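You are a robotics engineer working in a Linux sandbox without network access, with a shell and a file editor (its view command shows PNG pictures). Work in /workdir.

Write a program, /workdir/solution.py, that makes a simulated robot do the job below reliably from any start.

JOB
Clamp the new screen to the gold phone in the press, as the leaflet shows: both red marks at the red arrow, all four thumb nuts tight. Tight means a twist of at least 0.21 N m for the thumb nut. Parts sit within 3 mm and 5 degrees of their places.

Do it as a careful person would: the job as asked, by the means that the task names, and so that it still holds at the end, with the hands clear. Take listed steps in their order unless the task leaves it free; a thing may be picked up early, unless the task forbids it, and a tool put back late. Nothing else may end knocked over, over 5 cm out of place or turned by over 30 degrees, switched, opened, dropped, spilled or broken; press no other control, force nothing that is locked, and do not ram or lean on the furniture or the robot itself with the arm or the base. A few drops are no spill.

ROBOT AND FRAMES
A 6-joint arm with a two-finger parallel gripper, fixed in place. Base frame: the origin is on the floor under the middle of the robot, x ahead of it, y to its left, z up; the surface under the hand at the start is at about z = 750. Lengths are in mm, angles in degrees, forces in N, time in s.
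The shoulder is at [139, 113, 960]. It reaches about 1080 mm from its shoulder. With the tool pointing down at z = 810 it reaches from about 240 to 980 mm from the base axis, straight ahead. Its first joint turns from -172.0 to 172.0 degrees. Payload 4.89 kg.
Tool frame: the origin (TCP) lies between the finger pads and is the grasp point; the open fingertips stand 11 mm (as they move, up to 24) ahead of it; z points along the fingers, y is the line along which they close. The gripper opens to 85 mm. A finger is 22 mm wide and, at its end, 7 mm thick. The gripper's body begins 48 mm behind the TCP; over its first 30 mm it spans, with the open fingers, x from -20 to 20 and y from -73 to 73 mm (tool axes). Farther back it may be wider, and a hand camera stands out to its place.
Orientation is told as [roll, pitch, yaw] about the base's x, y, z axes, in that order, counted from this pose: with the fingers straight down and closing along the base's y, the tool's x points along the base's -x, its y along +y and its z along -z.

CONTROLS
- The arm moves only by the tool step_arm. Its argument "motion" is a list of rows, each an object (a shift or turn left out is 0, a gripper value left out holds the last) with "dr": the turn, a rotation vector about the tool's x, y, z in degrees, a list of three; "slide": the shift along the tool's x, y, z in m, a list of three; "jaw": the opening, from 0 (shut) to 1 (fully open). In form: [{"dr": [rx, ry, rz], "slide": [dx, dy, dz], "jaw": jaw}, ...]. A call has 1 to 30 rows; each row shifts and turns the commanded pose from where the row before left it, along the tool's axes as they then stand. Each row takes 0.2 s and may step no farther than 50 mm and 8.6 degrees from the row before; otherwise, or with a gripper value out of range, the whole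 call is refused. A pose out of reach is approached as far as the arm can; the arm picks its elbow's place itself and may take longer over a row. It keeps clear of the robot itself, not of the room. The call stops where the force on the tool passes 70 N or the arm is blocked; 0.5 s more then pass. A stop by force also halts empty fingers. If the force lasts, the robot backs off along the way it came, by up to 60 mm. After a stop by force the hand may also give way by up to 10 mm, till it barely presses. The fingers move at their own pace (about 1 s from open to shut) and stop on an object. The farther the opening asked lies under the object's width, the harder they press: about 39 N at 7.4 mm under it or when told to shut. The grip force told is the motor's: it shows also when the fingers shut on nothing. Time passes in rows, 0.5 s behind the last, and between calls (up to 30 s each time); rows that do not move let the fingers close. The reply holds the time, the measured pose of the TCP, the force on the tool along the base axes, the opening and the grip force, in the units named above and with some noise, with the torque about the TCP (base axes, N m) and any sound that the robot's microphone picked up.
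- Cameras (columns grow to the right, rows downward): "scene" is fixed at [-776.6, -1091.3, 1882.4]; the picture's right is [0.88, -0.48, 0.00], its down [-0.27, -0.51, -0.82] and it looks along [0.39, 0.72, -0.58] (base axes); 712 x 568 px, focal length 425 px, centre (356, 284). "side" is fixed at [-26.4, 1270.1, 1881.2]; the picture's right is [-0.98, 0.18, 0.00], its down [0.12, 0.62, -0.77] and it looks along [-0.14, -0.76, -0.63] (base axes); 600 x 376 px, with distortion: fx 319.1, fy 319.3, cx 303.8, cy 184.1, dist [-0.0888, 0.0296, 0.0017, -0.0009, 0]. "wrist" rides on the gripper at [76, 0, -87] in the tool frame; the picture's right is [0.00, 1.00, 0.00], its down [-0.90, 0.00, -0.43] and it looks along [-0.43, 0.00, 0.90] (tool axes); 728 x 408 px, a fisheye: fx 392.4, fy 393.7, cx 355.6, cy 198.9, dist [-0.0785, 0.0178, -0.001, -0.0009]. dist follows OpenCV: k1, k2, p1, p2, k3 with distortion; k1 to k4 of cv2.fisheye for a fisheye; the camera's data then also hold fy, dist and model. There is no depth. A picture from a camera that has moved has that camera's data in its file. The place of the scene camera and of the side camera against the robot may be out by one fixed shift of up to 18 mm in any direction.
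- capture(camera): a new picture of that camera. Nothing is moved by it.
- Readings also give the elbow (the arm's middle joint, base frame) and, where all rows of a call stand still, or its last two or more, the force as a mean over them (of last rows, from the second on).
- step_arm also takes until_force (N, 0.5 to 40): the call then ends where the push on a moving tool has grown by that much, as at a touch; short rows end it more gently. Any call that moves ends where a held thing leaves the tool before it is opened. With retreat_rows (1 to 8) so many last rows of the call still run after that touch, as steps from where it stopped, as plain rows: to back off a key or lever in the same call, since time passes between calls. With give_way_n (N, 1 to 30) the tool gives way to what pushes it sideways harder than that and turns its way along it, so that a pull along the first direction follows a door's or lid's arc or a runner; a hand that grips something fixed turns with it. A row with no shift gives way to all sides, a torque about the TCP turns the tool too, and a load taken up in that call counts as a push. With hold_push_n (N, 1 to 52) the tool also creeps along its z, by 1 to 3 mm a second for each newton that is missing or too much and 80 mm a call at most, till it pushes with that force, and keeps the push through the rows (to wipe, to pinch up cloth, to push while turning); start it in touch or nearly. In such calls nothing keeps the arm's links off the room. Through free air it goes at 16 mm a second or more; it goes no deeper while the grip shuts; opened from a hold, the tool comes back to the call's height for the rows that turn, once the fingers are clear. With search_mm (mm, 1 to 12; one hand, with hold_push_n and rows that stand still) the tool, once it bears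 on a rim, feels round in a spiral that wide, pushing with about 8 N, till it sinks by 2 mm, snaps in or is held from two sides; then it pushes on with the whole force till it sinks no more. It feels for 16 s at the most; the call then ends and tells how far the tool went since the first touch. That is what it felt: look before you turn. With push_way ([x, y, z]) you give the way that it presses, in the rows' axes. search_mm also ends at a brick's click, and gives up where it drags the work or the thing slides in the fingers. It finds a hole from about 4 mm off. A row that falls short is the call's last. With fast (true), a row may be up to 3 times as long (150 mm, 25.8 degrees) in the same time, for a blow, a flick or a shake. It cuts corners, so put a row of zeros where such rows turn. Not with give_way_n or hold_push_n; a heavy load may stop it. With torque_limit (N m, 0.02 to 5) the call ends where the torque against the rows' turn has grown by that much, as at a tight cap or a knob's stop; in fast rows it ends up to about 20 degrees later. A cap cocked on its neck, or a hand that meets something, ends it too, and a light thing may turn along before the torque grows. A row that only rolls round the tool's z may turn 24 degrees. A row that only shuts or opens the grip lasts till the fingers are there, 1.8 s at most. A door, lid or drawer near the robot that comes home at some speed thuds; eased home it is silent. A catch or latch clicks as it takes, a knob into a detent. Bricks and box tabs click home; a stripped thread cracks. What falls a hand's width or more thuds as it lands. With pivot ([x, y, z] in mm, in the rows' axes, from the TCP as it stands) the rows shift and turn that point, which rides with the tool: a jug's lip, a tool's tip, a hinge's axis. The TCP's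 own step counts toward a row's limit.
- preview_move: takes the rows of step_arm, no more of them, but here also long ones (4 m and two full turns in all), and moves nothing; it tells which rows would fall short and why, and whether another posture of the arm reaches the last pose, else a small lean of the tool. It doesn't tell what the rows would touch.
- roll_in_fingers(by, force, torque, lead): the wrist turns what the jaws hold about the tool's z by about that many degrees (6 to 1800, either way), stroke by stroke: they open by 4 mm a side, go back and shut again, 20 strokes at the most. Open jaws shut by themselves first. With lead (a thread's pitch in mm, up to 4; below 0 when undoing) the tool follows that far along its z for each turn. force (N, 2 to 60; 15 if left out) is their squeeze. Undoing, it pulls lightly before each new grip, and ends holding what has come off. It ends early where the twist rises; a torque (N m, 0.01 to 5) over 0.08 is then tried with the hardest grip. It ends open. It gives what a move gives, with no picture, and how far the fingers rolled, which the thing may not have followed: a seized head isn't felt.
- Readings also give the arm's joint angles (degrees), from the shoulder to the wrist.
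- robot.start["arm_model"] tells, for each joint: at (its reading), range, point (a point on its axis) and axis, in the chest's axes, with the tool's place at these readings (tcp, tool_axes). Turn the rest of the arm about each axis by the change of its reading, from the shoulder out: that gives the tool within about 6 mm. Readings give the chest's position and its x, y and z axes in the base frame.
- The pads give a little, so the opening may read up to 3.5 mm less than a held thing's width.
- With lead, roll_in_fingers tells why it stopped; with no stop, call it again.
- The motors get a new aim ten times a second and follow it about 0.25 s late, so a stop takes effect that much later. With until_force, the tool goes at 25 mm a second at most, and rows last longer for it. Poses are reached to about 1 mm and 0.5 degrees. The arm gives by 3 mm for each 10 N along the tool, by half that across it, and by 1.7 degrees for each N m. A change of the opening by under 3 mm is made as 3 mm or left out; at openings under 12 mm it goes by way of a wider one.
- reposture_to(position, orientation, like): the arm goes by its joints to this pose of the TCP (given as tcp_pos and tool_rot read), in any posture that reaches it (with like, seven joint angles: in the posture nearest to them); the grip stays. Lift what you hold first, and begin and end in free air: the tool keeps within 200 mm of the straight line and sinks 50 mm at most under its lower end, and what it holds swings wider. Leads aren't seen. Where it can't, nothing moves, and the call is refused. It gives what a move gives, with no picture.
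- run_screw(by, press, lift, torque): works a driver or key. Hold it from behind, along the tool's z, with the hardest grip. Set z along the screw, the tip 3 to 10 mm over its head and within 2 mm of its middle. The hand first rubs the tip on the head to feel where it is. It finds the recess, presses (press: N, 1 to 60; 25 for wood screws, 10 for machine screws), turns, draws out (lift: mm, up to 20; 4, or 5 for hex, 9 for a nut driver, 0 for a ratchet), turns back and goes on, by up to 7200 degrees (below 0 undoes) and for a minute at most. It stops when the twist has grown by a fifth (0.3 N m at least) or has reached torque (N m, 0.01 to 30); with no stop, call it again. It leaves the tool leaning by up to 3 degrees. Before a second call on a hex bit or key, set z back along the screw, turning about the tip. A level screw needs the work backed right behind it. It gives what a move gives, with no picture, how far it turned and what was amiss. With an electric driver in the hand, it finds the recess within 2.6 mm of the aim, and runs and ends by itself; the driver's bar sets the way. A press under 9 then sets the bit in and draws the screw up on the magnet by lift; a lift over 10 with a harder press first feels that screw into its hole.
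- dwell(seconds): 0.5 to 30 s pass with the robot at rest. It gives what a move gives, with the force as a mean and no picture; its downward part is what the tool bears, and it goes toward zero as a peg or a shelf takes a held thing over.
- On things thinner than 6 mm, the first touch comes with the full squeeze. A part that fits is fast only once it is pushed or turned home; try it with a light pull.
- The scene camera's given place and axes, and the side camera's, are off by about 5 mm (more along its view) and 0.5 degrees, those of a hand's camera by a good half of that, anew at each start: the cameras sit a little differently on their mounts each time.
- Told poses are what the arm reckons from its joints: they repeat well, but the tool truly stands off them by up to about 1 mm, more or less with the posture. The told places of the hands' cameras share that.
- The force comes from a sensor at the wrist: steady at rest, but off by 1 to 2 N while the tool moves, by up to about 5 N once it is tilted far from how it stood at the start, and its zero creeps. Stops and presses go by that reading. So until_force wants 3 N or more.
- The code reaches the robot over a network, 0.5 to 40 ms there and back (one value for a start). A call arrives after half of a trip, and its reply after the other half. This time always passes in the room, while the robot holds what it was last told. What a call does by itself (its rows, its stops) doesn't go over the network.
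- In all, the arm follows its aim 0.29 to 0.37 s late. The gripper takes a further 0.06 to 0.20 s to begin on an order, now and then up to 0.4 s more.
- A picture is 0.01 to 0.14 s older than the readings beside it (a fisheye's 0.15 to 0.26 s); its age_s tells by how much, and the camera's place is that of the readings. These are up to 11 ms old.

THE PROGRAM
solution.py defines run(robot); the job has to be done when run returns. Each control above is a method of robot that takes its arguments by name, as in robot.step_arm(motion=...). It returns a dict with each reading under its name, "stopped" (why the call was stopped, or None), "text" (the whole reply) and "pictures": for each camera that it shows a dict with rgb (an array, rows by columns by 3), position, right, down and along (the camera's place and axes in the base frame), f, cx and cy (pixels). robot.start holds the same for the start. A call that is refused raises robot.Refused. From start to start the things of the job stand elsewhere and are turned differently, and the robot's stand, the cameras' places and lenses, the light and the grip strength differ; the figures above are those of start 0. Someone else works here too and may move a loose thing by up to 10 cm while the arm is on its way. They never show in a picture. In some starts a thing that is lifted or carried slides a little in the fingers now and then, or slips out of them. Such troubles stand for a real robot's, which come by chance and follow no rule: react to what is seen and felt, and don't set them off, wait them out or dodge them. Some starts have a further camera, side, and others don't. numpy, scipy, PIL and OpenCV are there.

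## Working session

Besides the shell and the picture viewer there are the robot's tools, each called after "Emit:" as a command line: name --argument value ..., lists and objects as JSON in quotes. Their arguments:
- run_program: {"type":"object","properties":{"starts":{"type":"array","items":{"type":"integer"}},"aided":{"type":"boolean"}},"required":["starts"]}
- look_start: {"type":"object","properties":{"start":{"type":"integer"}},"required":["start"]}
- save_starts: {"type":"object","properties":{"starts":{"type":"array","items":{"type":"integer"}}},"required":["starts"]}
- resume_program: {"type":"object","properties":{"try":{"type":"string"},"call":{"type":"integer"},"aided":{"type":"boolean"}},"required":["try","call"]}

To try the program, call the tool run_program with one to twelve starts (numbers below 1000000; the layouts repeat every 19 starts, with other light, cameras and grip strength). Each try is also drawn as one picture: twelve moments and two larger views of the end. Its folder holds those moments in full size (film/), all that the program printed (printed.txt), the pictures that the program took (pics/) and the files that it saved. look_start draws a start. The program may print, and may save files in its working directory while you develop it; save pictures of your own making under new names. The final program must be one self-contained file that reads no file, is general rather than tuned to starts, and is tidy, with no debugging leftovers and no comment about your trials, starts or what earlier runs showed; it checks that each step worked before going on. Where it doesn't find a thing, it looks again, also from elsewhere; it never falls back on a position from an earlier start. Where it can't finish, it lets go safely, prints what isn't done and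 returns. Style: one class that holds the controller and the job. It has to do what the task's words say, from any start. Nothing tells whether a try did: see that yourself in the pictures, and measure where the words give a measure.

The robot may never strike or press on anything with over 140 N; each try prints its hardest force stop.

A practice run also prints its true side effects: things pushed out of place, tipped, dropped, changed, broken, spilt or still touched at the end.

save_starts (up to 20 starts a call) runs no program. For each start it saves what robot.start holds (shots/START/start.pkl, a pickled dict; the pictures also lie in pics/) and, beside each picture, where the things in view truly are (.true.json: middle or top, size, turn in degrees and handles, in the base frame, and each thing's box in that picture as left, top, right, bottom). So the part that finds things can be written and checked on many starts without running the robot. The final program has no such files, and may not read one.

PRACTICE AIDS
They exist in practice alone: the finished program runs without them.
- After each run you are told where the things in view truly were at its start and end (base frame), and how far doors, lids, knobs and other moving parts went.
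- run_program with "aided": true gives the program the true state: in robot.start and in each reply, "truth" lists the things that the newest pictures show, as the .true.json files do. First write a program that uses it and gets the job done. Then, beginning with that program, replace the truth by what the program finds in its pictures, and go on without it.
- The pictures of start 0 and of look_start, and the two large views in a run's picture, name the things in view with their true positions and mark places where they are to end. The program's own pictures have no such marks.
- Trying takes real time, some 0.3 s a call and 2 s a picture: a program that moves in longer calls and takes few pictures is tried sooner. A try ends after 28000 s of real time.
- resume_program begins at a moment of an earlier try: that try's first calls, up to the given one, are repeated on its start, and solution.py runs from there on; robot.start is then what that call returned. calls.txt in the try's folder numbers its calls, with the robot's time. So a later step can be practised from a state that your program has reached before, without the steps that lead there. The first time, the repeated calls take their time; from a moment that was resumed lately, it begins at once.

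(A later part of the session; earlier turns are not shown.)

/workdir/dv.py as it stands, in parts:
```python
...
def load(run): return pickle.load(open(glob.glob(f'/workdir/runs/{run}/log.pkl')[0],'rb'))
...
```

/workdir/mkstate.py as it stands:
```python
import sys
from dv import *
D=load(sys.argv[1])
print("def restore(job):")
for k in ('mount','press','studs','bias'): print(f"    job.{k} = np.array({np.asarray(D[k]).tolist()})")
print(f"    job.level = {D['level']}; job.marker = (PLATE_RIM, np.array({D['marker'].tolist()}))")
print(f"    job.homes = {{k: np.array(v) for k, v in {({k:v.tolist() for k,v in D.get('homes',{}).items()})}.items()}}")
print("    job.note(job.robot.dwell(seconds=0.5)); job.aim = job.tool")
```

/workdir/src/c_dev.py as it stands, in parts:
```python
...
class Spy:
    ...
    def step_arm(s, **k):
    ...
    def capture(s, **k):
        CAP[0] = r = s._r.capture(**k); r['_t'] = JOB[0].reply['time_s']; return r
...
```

```bash
cd /workdir && cat src/a_vision.py; cat src/c_dev.py
```

```text
"""Clamp the new screen to the gold phone in the screen press.

Lengths are in mm, angles in degrees. A pose is a 4 x 4 matrix. The frame of a part lies in the
middle of its underside, with z up and x toward its red mark.
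"""
from itertools import chain, islice, product
from types import SimpleNamespace

import cv2
import numpy as np
from scipy.optimize import least_squares
from scipy.spatial import cKDTree
from scipy.spatial.transform import Rotation

UP = np.array([0.0, 0.0, 1.0])


# ---------------------------------------------------------------------------------------- geometry

def frame(place=(0, 0, 0), turn=(0, 0, 0)):
    """Pose (or stack of poses) from a place and a rotation vector."""
    place, turn = np.broadcast_arrays(np.asarray(place, float), np.asarray(turn, float))
    pose = np.zeros(place.shape[:-1] + (4, 4))
    pose[..., :3, :3] = Rotation.from_rotvec(np.radians(turn)).as_matrix()
    pose[..., :3, 3] = place
    pose[..., 3, 3] = 1
    return pose


def flat(place, yaw=0.0):
    return frame(place, (0, 0, yaw))


def moved(pose, shift):
    return frame(shift) @ pose


def transform(pose, points):
    return np.asarray(points, float) @ np.swapaxes(pose[..., :3, :3], -1, -2) + pose[..., None, :3, 3]


def turn_of(pose):
    return np.degrees(Rotation.from_matrix(pose[:3, :3]).as_rotvec())


def between(start, end):
    """The pose end as seen from the pose start."""
    return np.linalg.solve(start, end)


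def wrap(angle, period=360.0):
    return (angle + period / 2) % period - period / 2


def bearing(vector):
    return np.degrees(np.arctan2(vector[1], vector[0]))


def heading(angle):
    return np.array([np.cos(np.radians(angle)), np.sin(np.radians(angle)), 0.0])


def tilt(pose):
    return np.degrees(np.arccos(min(1.0, abs(pose[2, 2]))))


def length(vector):
    return float(np.linalg.norm(vector))


def apart(pose, other):
    """The level distance between two poses."""
    return length(pose[:2, 3] - other[:2, 3])


# ------------------------------------------------------------------------------------- part models
# An outline has one row for each point on an edge: x, y, the outward normal, the heights of the
# wall's foot and top, and the weights of red, green and blue that are higher inside than outside.

RED, GREEN, BLUE = (1, -0.5, -0.5), (-0.5, 1, -0.5), (-0.8, 0, 0.8)
ORANGE, YELLOW = (0.8, 0, -0.8), (0.5, 0.5, -1)
DARK, LIGHT = (-1 / 3,) * 3, (1 / 3,) * 3


def edge(points, normals, heights, tone):
    return np.array([(*p, *n, *heights, *tone) for p, n in zip(points, normals)], float)


def polygon(corners, margins, counts, heights, tone):
    corners = np.array(corners, float)
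    points, normals = [], []
    for i, (a, b) in enumerate(zip(corners, np.roll(corners, -1, 0))):
        along, margin = (b - a) / length(b - a), margins[i % len(margins)]
        points += list(np.linspace(a + margin * along, b - margin * along, counts[i % len(counts)]))
        normals += [(along[1], -along[0])] * counts[i % len(counts)]
    return edge(points, normals, heights, tone)


def rectangle(x, size, margins, counts, heights, tone):
    corners = np.array([(-1, -1), (1, -1), (1, 1), (-1, 1)]) * size / 2 + (x, 0)
    return polygon(corners, margins, counts, heights, tone)


def circle(middle, diameter, count, heights, tone, hole=False):
    normals = np.array([heading(a)[:2] for a in np.arange(count) * 360 / count])
    return edge(normals * diameter / 2 + middle, -normals if hole else normals, heights, tone)


def roller(span, diameter, axis, tone):
    """A cylinder that lies along x, with its axis at this height."""
    rim = np.array([heading(angle)[:2] for angle in np.linspace(45, 135, 7)]) * diameter / 2
    ends = [(x, y, way, 0, z) for x, way in zip(span, (-1, 1)) for y, z in rim]
    sides = [(x, way * 0.483 * diameter, 0, way, 0.13 * diameter)
             for x in np.arange(span[0] + 1.5, span[1] - 1, 1.5) for way in (-1, 1)]
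    return np.array([(*row[:4], axis - row[4], axis + row[4], *tone) for row in ends + sides])


def model(name, outlines, vivid=-np.inf, **figures):
    """A part; it is sought by a spot (x, z, size) of its telling tone, which is at least so vivid."""
    return SimpleNamespace(name=name, outline=np.vstack(outlines), vivid=vivid, **figures)


def variant(record, **changes):
    return SimpleNamespace(**{**vars(record), **changes})


STUDS = np.array([(72, 41), (-72, -41), (72, -41), (-72, 41)], float)  # in crosswise order
STUD_HEIGHT, PITCH = 61.0, 1.25

BASE = model('press', [
    rectangle(0, (180, 110), (4,), (14, 9), (0, 10.6), DARK),
    polygon([(70.3, -13.6), (88.1, 0), (70.3, 13.6)], (5,), (5,), (10.7, 10.7), RED)],
    size=(180, 110, 10.6), spot=(76.5, 10.7, 18), tone=RED, period=360, grain=3, rests=(0,))
PRESS = variant(BASE, outline=np.vstack([
    rectangle(0, (122, 58), (28, 18), (12, 5), (15.4, 15.4), GREEN), BASE.outline]))
STUD_TOPS = [model('stud', [circle((0, 0), 6.3, 16, (0, 0), tone)], size=(8, 8, 0), period=0)
             for tone in (LIGHT, DARK)]  # they mirror the lamp or the hand

# Figures for handling: the width between the fingers, their opening and squeeze, the height of their
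# tips on the part; its height in the press (seat) and before it is lowered (hover), how far beyond the
# seat it is aimed, with what push at most, how far over the seat it may be let go (play), and how far
# over it it may then appear to lie (slack).

PHONE = model('phone', [
    rectangle(-6, (70, 44), (3,), (10, 6), (7.1, 7.1), DARK),
    rectangle(0, (115, 50.4), (8,), (14, 6), (7.1, 7.1), BLUE),
    rectangle(53, (7, 24), (2.5, 3), (2, 7), (7.1, 7.1), RED)],
    size=(124, 59, 9), spot=(53, 7.1, 14), tone=RED, period=360, grain=3, rests=(16, 6, 0), fallen=(),
    width=59, opening=72, squeeze=54, tips=1.5, soft=False,
    seat=15.4, hover=32, beyond=5, push=4, play=6, slack=3.3)
SCREEN = model('screen', [
    rectangle(0, (119.3, 54.3), (8,), (16, 8), (0, 2.6), DARK)[:-8],  # glare may blur the unmarked end
    rectangle(53, (7.5, 24.5), (2.5, 3), (2, 8), (2.6, 2.6), RED),
    circle((-53.1, 0), 7.2, 10, (2.6, 2.6), LIGHT)],
    size=(119.3, 54.3, 2.6), spot=(53, 2.6, 14), tone=RED, period=360, grain=3, rests=(16, 6, 0), fallen=(),
    width=54.3, opening=68, squeeze=51, tips=-0.7, soft=False,
    seat=22.5, hover=36, beyond=3, push=4, play=8, slack=3.3)
PAD = model('foam pad', [
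    rectangle(0, (123.5, 58.6), (8,), (18, 12), (0, 8), ORANGE)],
    size=(123.5, 58.6, 8), spot=(0, 8, 70), tone=ORANGE, vivid=0.6, period=180, grain=8, rests=(16, 6, 0), fallen=(),
    width=58.6, opening=72, squeeze=50, tips=1.5, soft=True,
    seat=25.1, hover=38, beyond=3, push=4, play=6, slack=4.3)
PLATE = model('pressure plate', [
    rectangle(0, (172, 106), (4,), (16, 12), (0, 6), BLUE),
    rectangle(0, (52, 18), (5,), (6, 3), (6, 28), np.negative(BLUE)),
    *[circle(stud, 10, 6, (0, 6), BLUE, hole=True) for stud in STUDS]],
    size=(172, 106, 6), spot=(0, 6, 120), tone=BLUE, period=180, grain=12, rests=(0,), fallen=(),
    width=18, opening=40, squeeze=6, tips=9, soft=False,
    seat=33.1, hover=68, beyond=3, push=10, play=6, slack=3.3)
PLATE_RIM = variant(PLATE, outline=PLATE.outline[:-24])  # without the holes, which the rings cover

# The ways a fallen ring may lie; ring is its own pose in such a shape.
BUFFER_ON_EDGE = model('buffer', [
    roller((-6, 6), 17.7, 8.85, YELLOW)],
    size=(12, 18, 17.7), spot=(0, 9, 19), tone=YELLOW, vivid=0.95, period=180, grain=2,
    ring=frame((-6, 0, 8.85), (0, 90, 0)))
NUT_ON_EDGE = model('thumb nut', [
    roller((-3.5, 7.5), 27.4, 13.7, DARK),
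    roller((-7.5, -3.5), 16, 13.7, ORANGE)[np.r_[:7, 14:16]]],
    size=(15, 28, 27.4), spot=(2, 14, 24), tone=DARK, period=360, grain=2, ring=frame((-7, 0, 13.7), (0, 90, 0)))
NUT_OVERTURNED = model('thumb nut', [
    circle((0, 0), 27.4, 30, (0, 11), DARK),
    circle((0, 0), 16, 14, (11, 15), ORANGE)],
    size=(28, 28, 15), spot=(0, 6, 34), tone=DARK, period=0, grain=2, ring=frame((0, 0, 14), (0, 180, 0)))

BUFFER = model('buffer', [
    circle((0, 0), 17.7, 32, (0.2, 12), YELLOW),
    circle((0, 0), 8.9, 10, (12, 12), LIGHT, hole=True)],
    size=(18, 18, 12), spot=(0, 8, 19), tone=YELLOW, vivid=0.8, period=0, grain=3, rests=(3, 39),
    fallen=(BUFFER_ON_EDGE,),
    width=17.7, opening=32, squeeze=14.5, tips=6, soft=True,
    seat=39.1, hover=68, beyond=-4, push=8, play=7, slack=7)
NUT = model('thumb nut', [
    circle((0, 0), 27.4, 36, (2.3, 14), DARK),
    circle((0, 0), 8.35, 10, (14, 14), LIGHT, hole=True)],
    size=(28, 28, 14), spot=(0, 9.5, 30), tone=DARK, period=0, grain=3, rests=(3, 39),
    fallen=(NUT_ON_EDGE, NUT_OVERTURNED),
    width=27.4, opening=42, squeeze=22, tips=6, soft=False,
    seat=58.7, hover=68, beyond=5, push=4, play=1.2, slack=4)


# ------------------------------------------------------------------------------------------ vision

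PINHOLE = (1 / 3, 2 / 15, 17 / 315, 62 / 2835)  # the series of the tangent, as a fisheye's distortion


def fingertip(gap):
    """How far the fingertips stand ahead of the TCP at this opening."""
    return np.interp(gap, (0, 18, 28.5, 40.5, 50.4, 59, 70.5, 85.2),
                     (23.8, 24.1, 23.5, 22.5, 20.8, 19.0, 16.0, 10.7))


def project(view, points):
    local = (points - view.pose[:3, 3]) @ view.pose[:3, :3]
    radius = np.hypot(local[..., 0], local[..., 1]) + 1e-9
    angle = np.minimum(np.arctan2(radius, local[..., 2]), 1.5)
    bent = angle * np.polyval(view.lens, angle * angle)
    return local[..., :2] * (bent / radius)[..., None] * view.focal + view.centre


def rays(view, pixels):
    plane = (np.asarray(pixels, float) - view.centre) / view.focal
    angle = bent = np.linalg.norm(plane, axis=-1, keepdims=True) + 1e-9
    for _ in range(8):
        angle = bent / np.polyval(view.lens, angle * angle)
    return np.concatenate([plane * np.sin(angle) / bent, np.cos(angle)], -1) @ view.pose[:3, :3].T


def sample(image, pixels):
    """Values of an image at a two-dimensional array of pixels; NaN where it shows nothing."""
    return cv2.remap(image, pixels.astype(np.float32), None, cv2.INTER_LINEAR,
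                     borderMode=cv2.BORDER_CONSTANT, borderValue=(np.nan,) * 3)


def hide(view, pose, corners):
    """Blank out a convex body in the view."""
    corners = np.asarray(corners, float)
    points = (corners[:, None] + corners[None]).reshape(-1, 3) / 2
    hull = cv2.convexHull(project(view, transform(pose, points)).round().astype(np.int32))
    covered = cv2.fillConvexPoly(np.zeros(view.rgb.shape[:2], np.uint8), hull, 1) > 0
    view.rgb[covered] = view.log[covered] = np.nan


def make_view(picture, mount):
    """A picture with its camera; mount is the error in the camera's told pose."""
    told = frame(picture['position'])
    axes = np.column_stack([picture['right'], picture['down'], picture['along']])
    told[:3, :3] = Rotation.from_matrix(axes).as_matrix()
    rgb = cv2.GaussianBlur(np.asarray(picture['rgb'], np.float32), (0, 0), 0.7)
    return SimpleNamespace(
        told=told, pose=told @ mount, rgb=rgb, log=np.log(rgb + 10),
        focal=np.array([picture['f'], picture.get('fy', picture['f'])]),
        centre=np.array([picture['cx'], picture['cy']]),
        lens=np.r_[np.asarray(picture['dist'] if picture.get('model') == 'fisheye' else PINHOLE)[3::-1], 1])


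def hide_fingers(view, tool, gap):
    half, tip = gap / 2, fingertip(gap)
    for side in (-1, 1):
        finger = [(half - 1, tip + 1), (half + 9, tip + 1), (half - 1, tip - 45), (half + 17, tip - 32)]
        linkage = [(half, tip - 46), (half + 24, tip - 46), (66, -66), (66, -85), (0, -85), (0, -55)]
        hide(view, tool, [(x, side * y, z) for x in (-12, 12) for y, z in finger])
        hide(view, tool, [(x, side * y, z) for x in (-20, 20) for y, z in linkage])


def silhouette(part, poses, view):
    """The outline's points in the part's frame: each wall's top if it faces away, else its foot."""
    outline = part.outline
    eye = np.einsum('...ji,...j->...i', poses[..., :3, :3], view.pose[:3, 3] - poses[..., :3, 3])
    facing = ((eye[..., None, :2] - outline[:, :2]) * outline[:, 2:4]).sum(-1) > 0
    height = np.where(facing, outline[:, 4], outline[:, 5])[..., None]
    points = np.concatenate([np.broadcast_to(outline[:, :2], facing.shape + (2,)), height], -1)
    return points, np.pad(outline[:, 2:4], ((0, 0), (0, 1)))


def contrast(part, poses, views, probe):
    """For each pose, how well the colours on both sides of the outline fit the part (1 at best)."""
    total = 0
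    for view in views:
        points, normals = silhouette(part, poses, view)
        inner, outer = (sample(view.log, project(view, transform(poses, points + step * normals)))
                        for step in (-probe, probe))
        step = np.nan_to_num(((inner - outer) * part.outline[:, 6:]).sum(-1))
        total = total + np.tanh(step / 0.35).mean(-1)
    return total / len(views)


def climb(part, pose, views, grain, free=(0, 1, 5)):
    """Shift and turn a pose by ever finer steps, along its free axes, toward the best contrast."""
    moves = np.zeros((3 ** len(free), 6))
    moves[:, free] = list(product((0, -1, 1), repeat=len(free)))
    moves[:, 3:] *= 100 / max(part.size[0], 25)
    middle = frame((0, 0, part.size[2] / 2))
    while grain > 0.6:
        for _ in range(3):
            poses = pose @ middle @ frame(moves[:, :3] * grain, moves[:, 3:] * grain) @ np.linalg.inv(middle)
            scores = contrast(part, poses, views, max(grain, 1.5))
            pose = poses[scores.argmax()]
            if scores.argmax() == 0:
                break
        grain /= 2
    return pose, scores.max()


def spots(part, view, level, near=None, radius=650):
    """Places on the bench where a patch of the part's telling colour stands out."""
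    _, height, size = part.spot
    pitch = min(size / 9, 6)
    middle = np.r_[(view.pose[:3, 3] if near is None else near)[:2], level + height]
    steps = np.arange(-radius - size, radius + size, pitch)
    grid = middle + np.stack([*np.meshgrid(steps, steps), np.zeros((len(steps),) * 2)], -1)
    tone = sample(view.log @ np.float32(part.tone), project(view, grid))
    seen = np.isfinite(tone).astype(np.float32)
    core, surround = (cv2.GaussianBlur(np.nan_to_num(tone), (0, 0), width / pitch)
                      / (cv2.GaussianBlur(seen, (0, 0), width / pitch) + 1e-6) for width in (size / 3.5, size / 1.5))
    response = (core - surround) * seen * (np.linalg.norm(grid - middle, axis=-1) < radius)
    strongest, brightest = (cv2.dilate(image, np.ones((9, 9), np.uint8)) for image in (response, np.nan_to_num(tone)))
    peaks = (response > 0.15) & (response >= strongest) & (brightest > part.vivid)
    return grid[peaks][np.argsort(-response[peaks])[:20]]


def detect(part, view, level, near=None, radius=650, lean=(0, 0, 0)):
    """Poses of the part, level or with this lean, that the view suggests, with their scores, the best first."""
    turns = frame(turn=np.arange(0, part.period or 1, 3.0)[:, None] * UP) @ frame(turn=lean)
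    found = []
    for spot in spots(part, view, level, near, radius):
        poses = frame(spot) @ turns @ frame((-part.spot[0], 0, -part.spot[1]))
        pose = poses[contrast(part, poses, [view], part.grain).argmax()]
        poses = pose @ frame([(x, y, 0) for x, y in product(np.arange(-4, 5) * part.grain, repeat=2)])
        pose = poses[contrast(part, poses, [view], part.grain).argmax()]
        found.append(climb(part, pose, [view], part.grain, (0, 1, 5) if part.period else (0, 1)))
    return sorted(found, key=lambda item: -item[1])


def find_edges(part, pose, view, reach):
    """Where the outline's edges lie in the view, looking reach pixels to either side."""
    points, normals = silhouette(part, pose, view)
    pixels = project(view, transform(pose, points))
    along = project(view, transform(pose, points + 0.1 * np.cross(UP, normals))) - pixels
    along /= np.linalg.norm(along, axis=1, keepdims=True) + 1e-12
    across = along[:, ::-1] * (1, -1)
    outward = project(view, transform(pose, points + 0.1 * normals)) - pixels
    across *= np.sign((outward * across).sum(1, keepdims=True))
    steps = np.arange(-reach - 1, reach + 1.1, 0.25)
    line = pixels[:, None] + steps[:, None] * across[:, None]
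    colours = np.mean([sample(view.rgb, line + k * along[:, None]) for k in (-1, 0, 1)], 0)
    profile = (colours * part.outline[:, None, 6:]).sum(-1)
    drop = np.nan_to_num(profile[:, :-8] - profile[:, 8:], nan=-1e3)
    top, rows = drop.argmax(1), np.arange(len(drop))
    before, after = drop[rows, top - 1], drop[rows, np.minimum(top + 1, drop.shape[1] - 1)]
    good = (top > 0) & (top < drop.shape[1] - 1) & (drop[rows, top] > 4) & (np.minimum(before, after) > 0)
    weight = np.maximum(drop - 0.7 * drop[rows, top, None], 0) * (abs(np.arange(drop.shape[1]) - top[:, None]) < 7)
    offset = weight @ steps[4:-4] / (weight.sum(1) + 1e-9)
    visible = np.isfinite(profile[:, len(steps) // 2]).sum()
    return points[good], (pixels + offset[:, None] * across)[good], across[good], visible


def refine(part, pose, views, spread, mount=None):
    """Fit a pose to the edges in the views; spread tells how far each of its six axes may be off.

    With mount, the camera's mounting error is fitted as well. The result holds the pose, the share
    of the outline that is in view and the share of this that lies on edges.
    """
    spread = np.r_[spread, (4, 4, 4, 0.6, 0.6, 0.6), 0.4, np.full(3 * len(views), 0.25)]
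    free = spread > 0
    free[6:12], free[13:] = mount is not None, len(views) > 1
    middle = frame((0, 0, part.size[2] / 2))

    def state(x):
        """The pose, the mount, the blur's shift of the edges and each camera with its own error."""
        values = np.zeros(len(spread))
        values[free] = x * spread[free]
        fitted = None if mount is None else mount @ frame(values[6:9], values[9:12])
        cameras = [variant(v, pose=moved(v.pose if mount is None else v.told @ fitted, shift))
                   for v, shift in zip(views, values[13:].reshape(-1, 3))]
        return pose @ middle @ frame(values[:3], values[3:6]) @ np.linalg.inv(middle), fitted, values[12], cameras

    def misses(x):
        now, _, blur, cameras = state(x)
        return np.concatenate([((project(camera, transform(now, points)) - pixels) * across).sum(1) + blur
                               for camera, (points, pixels, across, _) in zip(cameras, edges)])

    def residuals(x):
        miss = misses(x) / (0.2 * reach)
        return np.r_[np.sign(miss) * np.sqrt(np.log1p(miss * miss)), x]

    x = np.zeros(free.sum())
    for reach in (5, 3, 2):
        now, _, _, cameras = state(x)
        edges = [find_edges(part, now, camera, reach) for camera in cameras]
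        x = least_squares(residuals, x, max_nfev=8).x
    now, fitted, _, _ = state(x)
    visible = sum(item[3] for item in edges)
    return SimpleNamespace(pose=now, mount=fitted, seen=visible / len(part.outline) / len(views),
                           support=(abs(misses(x)) < 0.8).sum() / max(visible, 1))


# ---- development only
import pickle, functools, traceback, time
np.set_printoptions(suppress=True, linewidth=220, precision=2)
TRUE_NAMES = {'stud': 'xx', 'press': 'press base', 'phone': 'gold phone', 'screen': 'new screen', 'foam pad': 'foam pad', 'pressure plate': 'pressure plate', 'buffer': 'buffer', 'thumb nut': 'thumb nut'}
LOG = []
import builtins
TRACE = open('trace.txt', 'w')
def tprint(*a): builtins.print(*a, file=TRACE, flush=True)
CAP = [None]
_mv = make_view
def show(x):
    if isinstance(x, np.ndarray) and x.shape == (4, 4):
        if x[2, 2] < 0: return 'T<%.1f %.1f %.1f y%.1f t%.1f>' % (*x[:3, 3], yaw_and_lean(x)[0], tilt(x))
        return 'P<%.1f %.1f %.1f y%.1f t%.1f>' % (*x[:3, 3], bearing(x[:, 0]), tilt(x))
    if isinstance(x, SimpleNamespace): return getattr(x, 'name', None) or ('view%s' % getattr(x, 'n', '') if hasattr(x, 'rgb') else 'fit')
    if isinstance(x, (tuple, list)): return '(' + ' '.join(show(y) for y in x) + ')'
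    if isinstance(x, float): return '%.2f' % x
    return str(x)
DEPTH = [0]; JOB = [None]
def truth(job, name, near=None):
    T = [t for t in ((CAP[0] if CAP[0] and CAP[0]['_t'] == job.reply['time_s'] else job.reply).get('truth') or []) if TRUE_NAMES[name] in t['name'] and 'centre' in t]
    if near is not None and T: T = [min(T, key=lambda t: length(np.subtract(t['centre'][:2], near[:2, 3])))]
    return ' '.join('TRUE[%s z%s y%s t%s]' % (t['centre'][:2], t.get('foot_top_z'), round(wrap(t.get('yaw', 0) + 90)), t.get('tilt')) for t in T)
def traced(name, f, method=True):
    @functools.wraps(f)
    def g(*a, **k):
        job = JOB[0]
        if name in ('fetch', 'lay', 'fit_flat', 'fit_ring', 'survey', 'tighten', 'set_down', 'fit_nut', 'twist', 'thread', 'put_aside', 'find_press_again', 'approach_ring'):
            tprint('  ' * DEPTH[0] + '> ' + name, show(a[method:]), 't=%.0f' % job.reply['time_s'])
        DEPTH[0] += 1
        try: r = f(*a, **k)
        finally: DEPTH[0] -= 1
        extra = ''
        if name in ('locate', 'track'): extra = truth(job, a[0].name, a[1]) + ' #%d' % (len(LOG) - 1)
        if name == 'follow_press': extra = show(job.press) + truth(job, 'press')
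        if name == 'check_grip': extra = 'gap %.1f f%.0f grip %s %s at %s %s #%d' % (job.gap, job.reply['grasp_force'], job.grip[:3, 3], turn_of(DOWN @ job.grip @ flat((0, 0, 0), 0 if job.grip[1, 1] > 0 else 180)), show(job.tool @ job.grip), truth(job, job.part.name, job.tool), len(LOG) - 1)
        if name in ('feel', 'set_down'): extra = show(job.tool) + ' F%s' % job.reply['wrist_force'] + (truth(job, job.part.name, job.tool) if job.part else '')
        if name == 'move':
            if k.get('until_force', 4) > 4 or ('until_force' in k and a[2] == 3): tprint('  ' * DEPTH[0] + 'push', r, show(job.tool), 'gap', job.gap, truth(job, job.part.name, job.tool) if job.part else '')
            if r or 'until_force' in k: return r
            extra = show(job.tool) + str(job.reply['stopped'])[:150]
        tprint('  ' * DEPTH[0] + name, show(a[method:]) if name not in ('check_grip', 'follow_press', 'approach_flat', 'approach_ring', 'take', 'ring_grasp', 'locate') else '', '->', show(r), extra) if name not in ('fit_flat', 'fit_ring', 'lay', 'survey', 'fetch') else None
        return r
    return g
for n in ('move', 'feel', 'find_press', 'survey', 'follow_press', 'approach_flat', 'approach_ring', 'approach_fallen', 'take_by_faces', 'check_grip', 'take', 'fetch', 'find_press_again', 'set_down', 'lay', 'fit_flat', 'fit_ring', 'tighten', 'fit_nut', 'ring_grasp', 'sightings', 'find_stud', 'regrip', 'ring_on', 'ease', 'spin', 'thread', 'put_aside'):
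    if hasattr(ScreenPress, n): setattr(ScreenPress, n, traced(n, getattr(ScreenPress, n)))
locate_flat = traced('locate', locate_flat, False); range_flat = traced('locate', range_flat, False); locate_ring = traced('locate', locate_ring, False); track = traced('track', track, False); locate_fallen = traced('locate', locate_fallen, False)
def _log(self, tag): r = self.reply; tprint('  ' * DEPTH[0] + tag, show(self.tool), 'F', r['wrist_force'], 'T', r['ft_torque'][2], 'gap', self.gap, r['grasp_force'], (r['stopped'] or '')[:130], truth(self, self.part.name if self.part else 'thumb nut', self.tool), r['text'][:260].replace('\n', ' ') if tag == 'search' else '')
_step = ScreenPress.step
def step(self, rows, **k):
    r = _step(self, rows, **k)
    if 'search_mm' in k: _log(self, 'search')
    elif 'torque_limit' in k: _log(self, 'stroke')
    elif len(rows) == 1 and list(rows[0]) == ['dr']: _log(self, 'nudge')
    return r
ScreenPress.step = step
_refine = refine
def refine(part, pose, views, spread, mount=None):
    f = _refine(part, pose, views, spread, mount)
    if JOB[0].press is not None or mount is not None: tprint('  ' * DEPTH[0] + '. refine %s sup %.2f seen %.2f sc %.2f' % (part.name, f.support, f.seen, contrast(part, f.pose[None], views, 1.5)[0]), show(f.pose))
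    return f
_look = ScreenPress.look
def look(self):
    v = _look(self); v.n = len(LOG)
    LOG.append(dict(pic=CAP[0]['pictures']['wrist'], tool=self.tool, gap=self.gap, truth=CAP[0].get('truth'), part=self.part and self.part.name, grip=self.grip, press=self.press, t=self.reply['time_s']))
    return v
ScreenPress.look = look
def dump(job):
    pickle.dump(dict(log=LOG, mount=job.mount, level=job.level, press=job.press, marker=job.marker[1], studs=job.studs, bias=job.bias, homes=job.homes, cloud=job.obstacles.data), open('log.pkl', 'wb'))
class Spy:
    def __init__(s, r): s._r = r
    def __getattr__(s, n): return getattr(s._r, n)
    last = {}
    def step_arm(s, **k):
        r = s._r.step_arm(**k); job = JOB[0]
        if job.press is not None and job.marker[0] is PLATE_RIM:
            for t in r.get('truth') or []:
                if 'centre' in t and (t['name'] in ('yellow buffer', 'blue pressure plate', 'orange foam pad', 'new screen')) and t['centre'][2] < 798 and job.in_press(frame(t['centre'])):
                    key = t['name'][:6] + str(int(np.argmin([apart(frame(t['centre']), frame(job.stud_top(i))) for i in range(4)])) if 'buffer' in t['name'] else '')
                    now = (t['foot_top_z'], t['tilt'])
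                    if s.last.get(key) != now and not job.part: tprint('WATCH t=%.1f' % r['time_s'], key, now, 'rows', len(k['motion']), list(k['motion'][0])); s.last[key] = now
        return r
    def capture(s, **k):
        CAP[0] = r = s._r.capture(**k); r['_t'] = JOB[0].reply['time_s']; return r
def run(robot):
    job = JOB[0] = ScreenPress(Spy(robot)); t0 = time.time()
    try: job.run()
    except Exception: tprint(traceback.format_exc()); print(traceback.format_exc()[-300:])
    print('END t=%.0f real=%.0f cpu=%.0f' % (job.reply['time_s'], time.time() - t0, time.process_time())); dump(job)
```

```bash
cd /workdir && ls runs/050_start62 runs/050_start62/film; grep -n "215" runs/050_start62/trace.txt | cut -c1-100; head -5 runs/050_start62/calls.txt; grep -n " 12[0-9][0-9]\.[0-9]" runs/050_start62/calls.txt | sed -n 1,60p | cut -c1-220; cat runs/050_start62/printed.txt | head
```

```text
runs/050_start62:
calls.txt
film
film.png
log.pkl
pics
printed.txt
solution.py
trace.txt

runs/050_start62/film:
00_0s.png
01_49s.png
02_107s.png
03_178s.png
04_278s.png
05_383s.png
06_592s.png
07_767s.png
08_952s.png
09_1171s.png
10_1367s.png
11_1602s.png
274:        . refine buffer sup 0.76 seen 0.69 sc 0.49 P<582.9 -215.6 834.0 y176.9 t0.8>
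275:      check_grip  -> True gap 15.6 f6 grip [ 0.38  0.   30.21] [ 0.  -0.1  0. ] at P<582.7 -215.
472:          . refine thumb nut sup 0.83 seen 0.76 sc 0.62 P<583.2 -215.5 835.3 y177.1 t0.2>
473:        check_grip  -> True gap 28.0 f23 grip [-0.01 -0.   29.45] [0. 0. 0.] at P<583.3 -215.4 8
648:    nudge T<743.1 -49.4 906.3 y39.1 t26.1> F [-2.0, -1.3, 2.0] T 0.02 gap 81.2 0.5 stopped in ro
1 1.1 s step_arm
2 2.9 s step_arm
3 5.3 s step_arm
4 6.3 s dwell
5 6.3 s capture
873:873 1200.6 s step_arm
874:874 1201.4 s step_arm
875:875 1202.2 s step_arm
876:876 1203.1 s step_arm
877:877 1203.9 s step_arm
878:878 1204.8 s step_arm
879:879 1205.6 s step_arm
880:880 1206.5 s step_arm
881:881 1207.3 s step_arm
882:882 1208.2 s step_arm
883:883 1209.0 s step_arm
884:884 1209.9 s step_arm
885:885 1211.6 s step_arm
886:886 1212.4 s step_arm
887:887 1213.3 s step_arm
888:888 1214.1 s step_arm
889:889 1215.0 s step_arm
890:890 1217.5 s step_arm
891:891 1218.3 s step_arm
892:892 1219.2 s step_arm
893:893 1222.7 s step_arm
894:894 1223.7 s dwell
895:895 1223.7 s capture
896:896 1224.8 s step_arm
897:897 1225.8 s dwell
898:898 1225.8 s capture
899:899 1226.8 s step_arm
900:900 1232.8 s step_arm
901:901 1234.9 s step_arm
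902:902 1235.9 s dwell
903:903 1237.4 s step_arm
904:904 1238.2 s step_arm
905:905 1239.0 s step_arm
906:906 1239.9 s step_arm
907:907 1240.7 s step_arm
908:908 1241.6 s step_arm
909:909 1242.5 s step_arm
910:910 1244.4 s step_arm
911:911 1247.4 s step_arm
912:912 1248.5 s dwell
913:913 1248.5 s capture
914:914 1249.3 s step_arm
915:915 1250.4 s step_arm
916:916 1251.4 s dwell
917:917 1251.4 s capture
918:918 1252.4 s step_arm
919:919 1255.3 s step_arm
920:920 1257.3 s step_arm
921:921 1258.3 s dwell
922:922 1259.5 s step_arm
923:923 1260.4 s step_arm
924:924 1261.2 s step_arm
925:925 1262.1 s step_arm
926:926 1262.9 s step_arm
927:927 1263.8 s step_arm
928:928 1264.6 s step_arm
929:929 1265.5 s step_arm
930:930 1266.3 s step_arm
931:931 1267.2 s step_arm
932:932 1268.0 s step_arm
The screen is clamped to the phone.
END t=1602 real=2169 cpu=109
```

```bash
cd /workdir && sed -n 648p runs/050_start62/trace.txt; cat dv.py | head -60; cat mkring.py; grep -n "nudge" runs/050_start62/trace.txt | awk '{for(i=1;i<=NF;i++) if($i=="gap") print $(i+1)}' | sort | uniq -c
```

```text
    nudge T<743.1 -49.4 906.3 y39.1 t26.1> F [-2.0, -1.3, 2.0] T 0.02 gap 81.2 0.5 stopped in row 1: the force on the tool passed its limit at 215 N (the readings are from after the stop); the commanded pose is no TRUE[[632.0, -132.0] z[802.0, 817.0] y52 t0] 
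import pickle,glob,sys,numpy as np,cv2,time
exec(open('/workdir/src/a_vision.py').read()+open('/workdir/src/b_job.py').read())
np.set_printoptions(suppress=True,linewidth=200,precision=2)
NAMES={'press':'press base','phone':'gold phone','screen':'new screen','foam pad':'foam pad','pressure plate':'pressure plate','buffer':'buffer','thumb nut':'thumb nut'}
def load(run): return pickle.load(open(glob.glob(f'/workdir/runs/{run}/log.pkl')[0],'rb'))
def vw(D,i):
    l=D['log'][i]; v=make_view(l['pic'],D['mount']); hide_fingers(v,l['tool'],l['gap']); return v
def raw(D,i): return D['log'][i]['pic']['rgb'][...,::-1].copy()
def true(D,i,part): return [t for t in D['log'][i]['truth'] or [] if NAMES[part.name] in t['name'] and 'centre' in t]
def draw(im,v,part,pose,sc=1,col=(0,0,255)):
    P,_=silhouette(part,pose,v)
    for u in project(v,transform(pose,P)): cv2.circle(im,tuple(((u+.5)*sc-.5).round().astype(int)),1,col,-1)
def mont(ims,cols,f='/workdir/v/a.png'):
    ims=list(ims)
    while len(ims)%cols: ims.append(ims[0]*0)
    cv2.imwrite(f,np.vstack([np.hstack(ims[k:k+cols]) for k in range(0,len(ims),cols)]))
def sh(x): return 'P<%.1f %.1f %.1f y%.1f t%.1f>' % (*x[:3, 3], bearing(x[:, 0]), tilt(x))
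if __name__=='__main__':
    D=load(sys.argv[1]); sc=float(sys.argv[3]); ims=[]
    for i in sys.argv[4:]:
        im=cv2.resize(raw(D,int(i)),None,fx=sc,fy=sc,interpolation=cv2.INTER_AREA if sc<1 else cv2.INTER_CUBIC); cv2.putText(im,i,(5,18),0,.6,(255,0,255),2); ims.append(im)
    mont(ims,int(sys.argv[2]))
# mkring.py run 'statement' -> x_res.py
import sys,subprocess
from dv import *
D=load(sys.argv[1])
s=subprocess.run(['python','mkstate.py',sys.argv[1]],capture_output=True,text=True).stdout
open('x_res.py','w').write(s+"    job.avoid(np.array(%s))\n" % D['cloud'].round().tolist()+"def build(self):\n    restore(self); %s\nScreenPress.build = build\n" % sys.argv[2])
     46 26.0
      1 26.8
     33 27.2
     47 27.6
     55 28.0
      1 81.2
```

View /workdir/runs/050_start62/film.png

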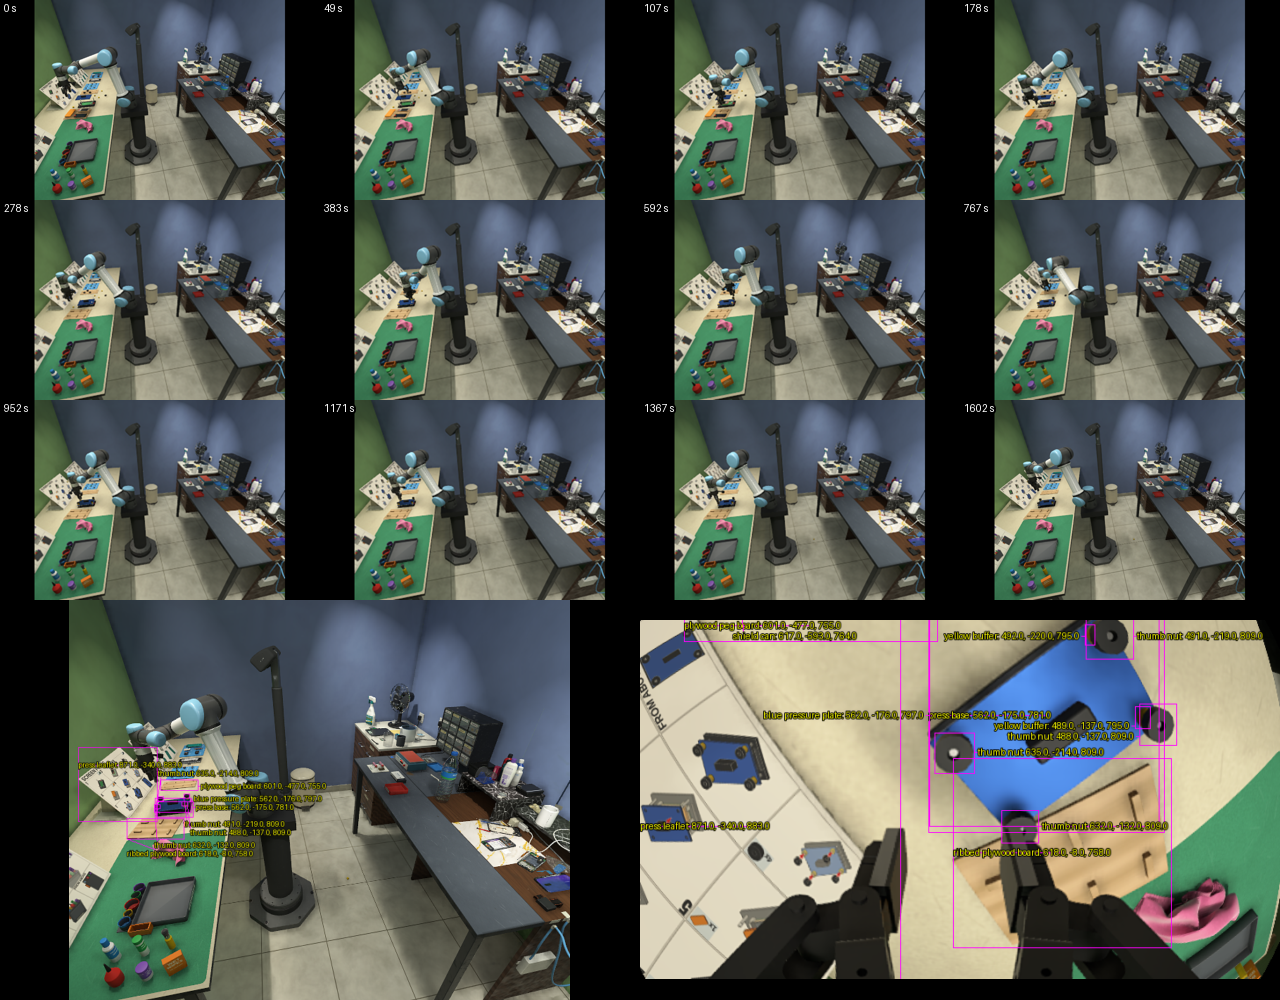

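```bash
cd /workdir && python - <<'E'
from dv import *
D=load('050_start62')
for i in list(range(100,len(D['log']),3)):
    l=D['log'][i]
    print(i,l['t'],[ (t['centre'],t['foot_top_z'],t['tilt']) for t in l['truth'] if 'buffer' in t['name'] and 'centre' in t])
E
grep -n "WATCH" runs/050_start62/trace.txt | tail -22 | cut -c1-150; grep -n "^  ease\|fit_nut" runs/050_start62/trace.txt
```

```text
100 787.2 [([493.0, -137.0, 795.0], [789.0, 801.0], 0), ([493.0, -219.0, 795.0], [789.0, 801.0], 0), ([637.0, -219.0, 795.0], [789.0, 801.0], 0)]
103 896.5 [([636.0, -137.0, 795.0], [789.0, 801.0], 0), ([493.0, -219.0, 795.0], [789.0, 801.0], 0), ([637.0, -219.0, 795.0], [789.0, 801.0], 0)]
106 921.2 [([493.0, -137.0, 795.0], [789.0, 801.0], 0), ([493.0, -219.0, 795.0], [789.0, 801.0], 0), ([637.0, -219.0, 795.0], [789.0, 801.0], 0)]
109 935.6 [([636.0, -137.0, 795.0], [789.0, 801.0], 0), ([493.0, -219.0, 795.0], [789.0, 801.0], 0), ([637.0, -219.0, 795.0], [789.0, 801.0], 0)]
112 1045.5 [([636.0, -137.0, 795.0], [789.0, 801.0], 0), ([493.0, -219.0, 795.0], [789.0, 801.0], 0), ([637.0, -219.0, 795.0], [789.0, 801.0], 0)]
115 1084.7 [([636.0, -137.0, 795.0], [789.0, 801.0], 0), ([493.0, -219.0, 795.0], [789.0, 801.0], 0), ([637.0, -219.0, 795.0], [789.0, 801.0], 0)]
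118 1121.2 [([636.0, -137.0, 795.0], [789.0, 801.0], 0), ([493.0, -219.0, 795.0], [789.0, 801.0], 0), ([637.0, -219.0, 795.0], [789.0, 801.0], 0)]
121 1189.5 [([636.0, -137.0, 795.0], [789.0, 801.0], 0), ([493.0, -137.0, 795.0], [789.0, 801.0], 0), ([493.0, -219.0, 795.0], [789.0, 801.0], 0), ([637.0, -219.0, 795.0], [789.0, 801.0], 0)]
124 1225.8 [([493.0, -138.0, 795.0], [789.0, 801.0], 0), ([494.0, -221.0, 795.0], [789.0, 801.0], 0), ([638.0, -219.0, 795.0], [789.0, 801.0], 0)]
127 1283.0 [([492.0, -219.0, 795.0], [789.0, 801.0], 0), ([636.0, -214.0, 795.0], [789.0, 801.0], 0)]
130 1321.6 [([489.0, -137.0, 795.0], [789.0, 801.0], 0), ([636.0, -214.0, 795.0], [789.0, 801.0], 0)]
133 1371.6 [([492.0, -220.0, 795.0], [789.0, 801.0], 0), ([636.0, -214.0, 795.0], [789.0, 801.0], 0)]
136 1395.9 [([492.0, -220.0, 795.0], [789.0, 801.0], 0), ([636.0, -214.0, 795.0], [789.0, 801.0], 0)]
139 1440.9 [([492.0, -220.0, 795.0], [789.0, 801.0], 0), ([636.0, -214.0, 795.0], [789.0, 801.0], 0)]
142 1471.9 [([492.0, -220.0, 795.0], [789.0, 801.0], 0), ([636.0, -214.0, 795.0], [789.0, 801.0], 0)]
145 1516.6 [([-515.0, -104.0, 8.0], [-3.0, 20.0], 90), ([489.0, -137.0, 795.0], [789.0, 801.0], 0), ([636.0, -214.0, 795.0], [789.0, 801.0], 0)]
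148 1539.9 [([489.0, -137.0, 795.0], [789.0, 801.0], 0), ([492.0, -220.0, 795.0], [789.0, 801.0], 0), ([636.0, -214.0, 795.0], [789.0, 801.0], 0)]
151 1581.0 [([492.0, -220.0, 795.0], [789.0, 801.0], 0), ([636.0, -214.0, 795.0], [789.0, 801.0], 0)]
148:WATCH t=261.3 new sc ([773.0, 775.0], 0) rows 1 ['jaw']
149:WATCH t=261.3 orange ([775.0, 783.0], 0) rows 1 ['jaw']
150:WATCH t=261.3 blue p ([783.0, 811.0], 0) rows 1 ['jaw']
185:WATCH t=306.2 yellow0 ([789.0, 801.0], 0) rows 1 ['dr', 'slide']
219:WATCH t=347.8 yellow1 ([789.0, 801.0], 0) rows 1 ['dr', 'slide']
253:WATCH t=389.5 yellow2 ([789.0, 801.0], 0) rows 1 ['dr', 'slide']
287:WATCH t=431.1 yellow3 ([789.0, 801.0], 0) rows 1 ['dr', 'slide']
337:WATCH t=561.5 new sc ([773.0, 776.0], 0) rows 8 ['dr']
338:WATCH t=561.5 orange ([776.0, 784.0], 0) rows 8 ['dr']
627:WATCH t=1209.0 orange ([775.0, 784.0], 0) rows 1 ['dr']
629:WATCH t=1209.9 orange ([775.0, 783.0], 0) rows 1 ['dr']
716:WATCH t=1337.0 orange ([775.0, 784.0], 0) rows 1 ['dr']
717:WATCH t=1337.0 blue p ([783.0, 812.0], 0) rows 1 ['dr']
741:WATCH t=1383.0 blue p ([783.0, 811.0], 0) rows 1 ['dr']
760:WATCH t=1427.1 orange ([775.0, 783.0], 0) rows 1 ['dr']
293:> fit_nut (0) t=436
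349:fit_nut (0) -> None 
350:> fit_nut (1) t=600
402:fit_nut (1) -> None 
403:> fit_nut (2) t=748
455:fit_nut (2) -> None 
456:> fit_nut (3) t=896
508:fit_nut (3) -> None 
534:  ease (0 0.12 90 22) -> (0.05 0) 
559:  ease (1 0.12 90 22) -> (0.04 0) 
584:  ease (2 0.12 90 22) -> (0.05 0) 
609:  ease (3 0.12 90 22) -> (0.03 0) 
636:  ease (0 0.12 90 22) -> (0.02 0) 
649:  ease (1 0.12 90 22) -> (0.05 0) 
675:  ease (2 0.12 90 22) -> (0.04 0) 
700:  ease (3 0.12 90 22) -> (0.05 0) 
719:  ease (0 0.12 90 22) -> (0.24 0) 
734:  ease (1 0.12 90 22) -> (0.17 0) 
743:  ease (2 0.12 90 22) -> (0.13 0) 
751:  ease (3 0.12 90 22) -> (0.12 0) 
768:  ease (0 0.34 180 21) -> (0.38 0) 
785:  ease (1 0.34 180 21) -> (0.34 7.50) 
795:  ease (2 0.34 180 21) -> (0.35 0) 
805:  ease (3 0.34 180 21) -> (0.34 0) 
815:  ease (0 0.34 180 21) -> (0.29 0) 
823:  ease (1 0.34 180 21) -> (0.38 0) 
831:  ease (2 0.34 180 21) -> (0.41 0) 
839:  ease (3 0.34 180 21) -> (0.41 0) 
```

```bash
cd /workdir && cat mk.sh; cat > solution.py <<'E'
def run(robot):
    def pr(r):
        print(r['time_s'], r['tcp_pos'], r['tool_rot'], r['wrist_force'], r['ft_torque'], r['finger_gap'], r['grasp_force'], r['stopped'])
    pr(robot.start)
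    for i in range(8):
        r = robot.step_arm(motion=[{'dr': [0, 0, 5.0]}])
        pr(r)
        if r['stopped']:
            print(r['text'])
            break
E
```

```text
#!/bin/sh
# mk.sh [dev [extra]]
cd /workdir; cat src/a_vision.py src/b_job.py > solution.py
[ "$1" = dev ] && cat src/c_dev.py >> solution.py
[ -n "$2" ] && cat $2 >> solution.py
python -m py_compile solution.py && wc -l solution.py
```

Emit:
resume_program --try "050_start62" --call 906 --aided true

```text
start 62: the program ran to its end; ended at 1243 s after 4 calls; force stops 1, the hardest at 223 N; side effects: sp buffer1 on the floor; picture: runs/051_start62/film.png
truly, at the start (base frame, mm): press base middle [565.0, -179.0, 781.0], turned 91.0 degrees; gold phone body middle [565.0, -45.0, 770.0], turned -99.0 degrees; new screen middle [578.0, 44.0, 767.0], turned -99.0 degrees; orange foam pad middle [695.0, -20.0, 770.0], turned -9.0 degrees; blue pressure plate middle [647.0, -354.0, 764.0], turned -92.0 degrees; yellow buffer middle [455.0, -310.0, 756.0], turned -169.0 degrees; yellow buffer middle [515.0, -367.0, 756.0], turned 75.0 degrees; yellow buffer middle [706.0, -146.0, 756.0], turned 92.0 degrees; yellow buffer middle [443.0, -477.0, 756.0], turned -79.0 degrees; thumb nut middle [378.0, -341.0, 757.0], turned -117.0 degrees; thumb nut middle [587.0, -447.0, 764.0], turned 108.0 degrees; thumb nut middle [630.0, -504.0, 763.0], turned -90.0 degrees; thumb nut middle [659.0, -456.0, 763.0], turned 12.0 degrees; ribbed plywood board middle [618.0, -8.0, 758.0], turned -99.0 degrees; pink cloth middle [495.0, 208.0, 772.0], its own corners [[453.0, 308.0, 751.0], [455.0, 222.0, 751.0], [557.0, 108.0, 751.0], [561.0, 237.0, 751.0]], 24% lying open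; press leaflet middle [871.0, -340.0, 883.0], turned -95.0 degrees
truly, at the end (base frame, mm): press base middle [561.0, -171.0, 781.0], turned 95.0 degrees; gold phone body middle [561.0, -171.0, 770.0], turned 95.0 degrees; new screen middle [561.0, -171.0, 774.0], turned 95.0 degrees; orange foam pad middle [562.0, -172.0, 779.0], turned 95.0 degrees; blue pressure plate middle [562.0, -171.0, 797.0], turned -85.0 degrees; yellow buffer middle [486.0, -137.0, 795.0], turned 87.0 degrees; yellow buffer middle [493.0, -219.0, 795.0], turned 66.0 degrees; yellow buffer middle [637.0, -206.0, 795.0], turned 170.0 degrees; thumb nut middle [637.0, -205.0, 809.0], turned -136.0 degrees; thumb nut middle [493.0, -218.0, 809.0], turned -175.0 degrees; thumb nut middle [486.0, -137.0, 809.0], turned 48.0 degrees; thumb nut middle [629.0, -124.0, 809.0], turned -52.0 degrees; ribbed plywood board middle [618.0, -8.0, 758.0], turned -99.0 degrees; press leaflet middle [871.0, -340.0, 883.0], turned -95.0 degrees; pink cloth middle [495.0, 208.0, 772.0], its own corners [[453.0, 308.0, 751.0], [455.0, 222.0, 751.0], [557.0, 108.0, 751.0], [561.0, 237.0, 751.0]], 24% lying open; plywood peg board middle [601.0, -477.0, 755.0], turned -90.0 degrees
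1239.9 [637.6, -136.6, 831.7] [0.1, 0.1, 48.7] [-1.0, -0.7, 0.2] [0.08, -0.15, 0.05] 26.0 18.5 None
1240.7 [637.6, -136.6, 831.6] [0.1, 0.1, 43.9] [-0.7, -1.0, 0.0] [0.11, -0.12, 0.06] 26.0 17.9 None
1241.6 [637.6, -136.7, 831.6] [0.1, 0.1, 38.6] [-0.7, -1.1, -0.1] [0.14, -0.1, 0.06] 26.0 17.9 None
1242.4 [637.6, -136.7, 831.6] [0.1, 0.1, 33.7] [-0.6, -1.1, 0.0] [0.1, -0.08, 0.05] 26.0 18.1 None
1243.1 [691.4, -95.3, 907.5] [0.0, -29.3, 38.7] [2.3, 1.9, 1.3] [-0.18, 0.21, 0.09] 80.8 0.2 stopped in row 1: the force on the tool passed its limit at 223 N (the readings are from after the stop); the commanded pose is now the measured one
time_s: 1243.1
tcp_pos: [691.4, -95.3, 907.5]
tool_rot: [0.0, -29.3, 38.7]
wrist_force: [2.3, 1.9, 1.3]
ft_torque: [-0.18, 0.21, 0.09]
finger_gap: 80.8
grasp_force: 0.2
joint angles: [-31.3, 21.2, 0.0, 109.6, 141.6, 62.6, -67.3]
elbow: [195.1, -74.1, 1356.0]
joints allow a turn about the tool's z of: [240.0, -100.0]
chest position: [0.9, 0.6, 960.1]
chest axes: [[1.0, -0.0001, -0.0008], [0.0001, 1.0, -0.0007], [0.0008, 0.0007, 1.0]]
heard: thud, thud, thud, thud
stops so far: 1, the hardest at 223 N
stopped in row 1: the force on the tool passed its limit at 223 N (the readings are from after the stop); the commanded pose is now the measured one
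```

```bash
cd /workdir && cat > solution.py <<'E'
import numpy as np
from PIL import Image
def run(robot):
    def pr(r):
        print(r['time_s'], r['tcp_pos'], r['tool_rot'], r['wrist_force'], r['ft_torque'], r['finger_gap'], r['grasp_force'], r['stopped'])
    def tr(r):
        for t in r.get('truth') or []:
            if 'centre' in t and abs(t['centre'][0]-637)<10 and abs(t['centre'][1]+137)<10: print('   ', t)
    pr(robot.start); tr(robot.start)
    r = robot.step_arm(motion=[{'jaw': 40/85}]); pr(r)
    r = robot.step_arm(motion=[{'slide': [0,0,-0.03]}]); pr(r)
    r = robot.capture(camera='wrist'); tr(r)
    for k in range(3):
        r = robot.step_arm(motion=[{'dr': [0,0,-20]}]*4); pr(r)
        robot.dwell(seconds=0.5)
        r = robot.capture(camera='wrist'); tr(r)
E
```

```text
(no output)
```

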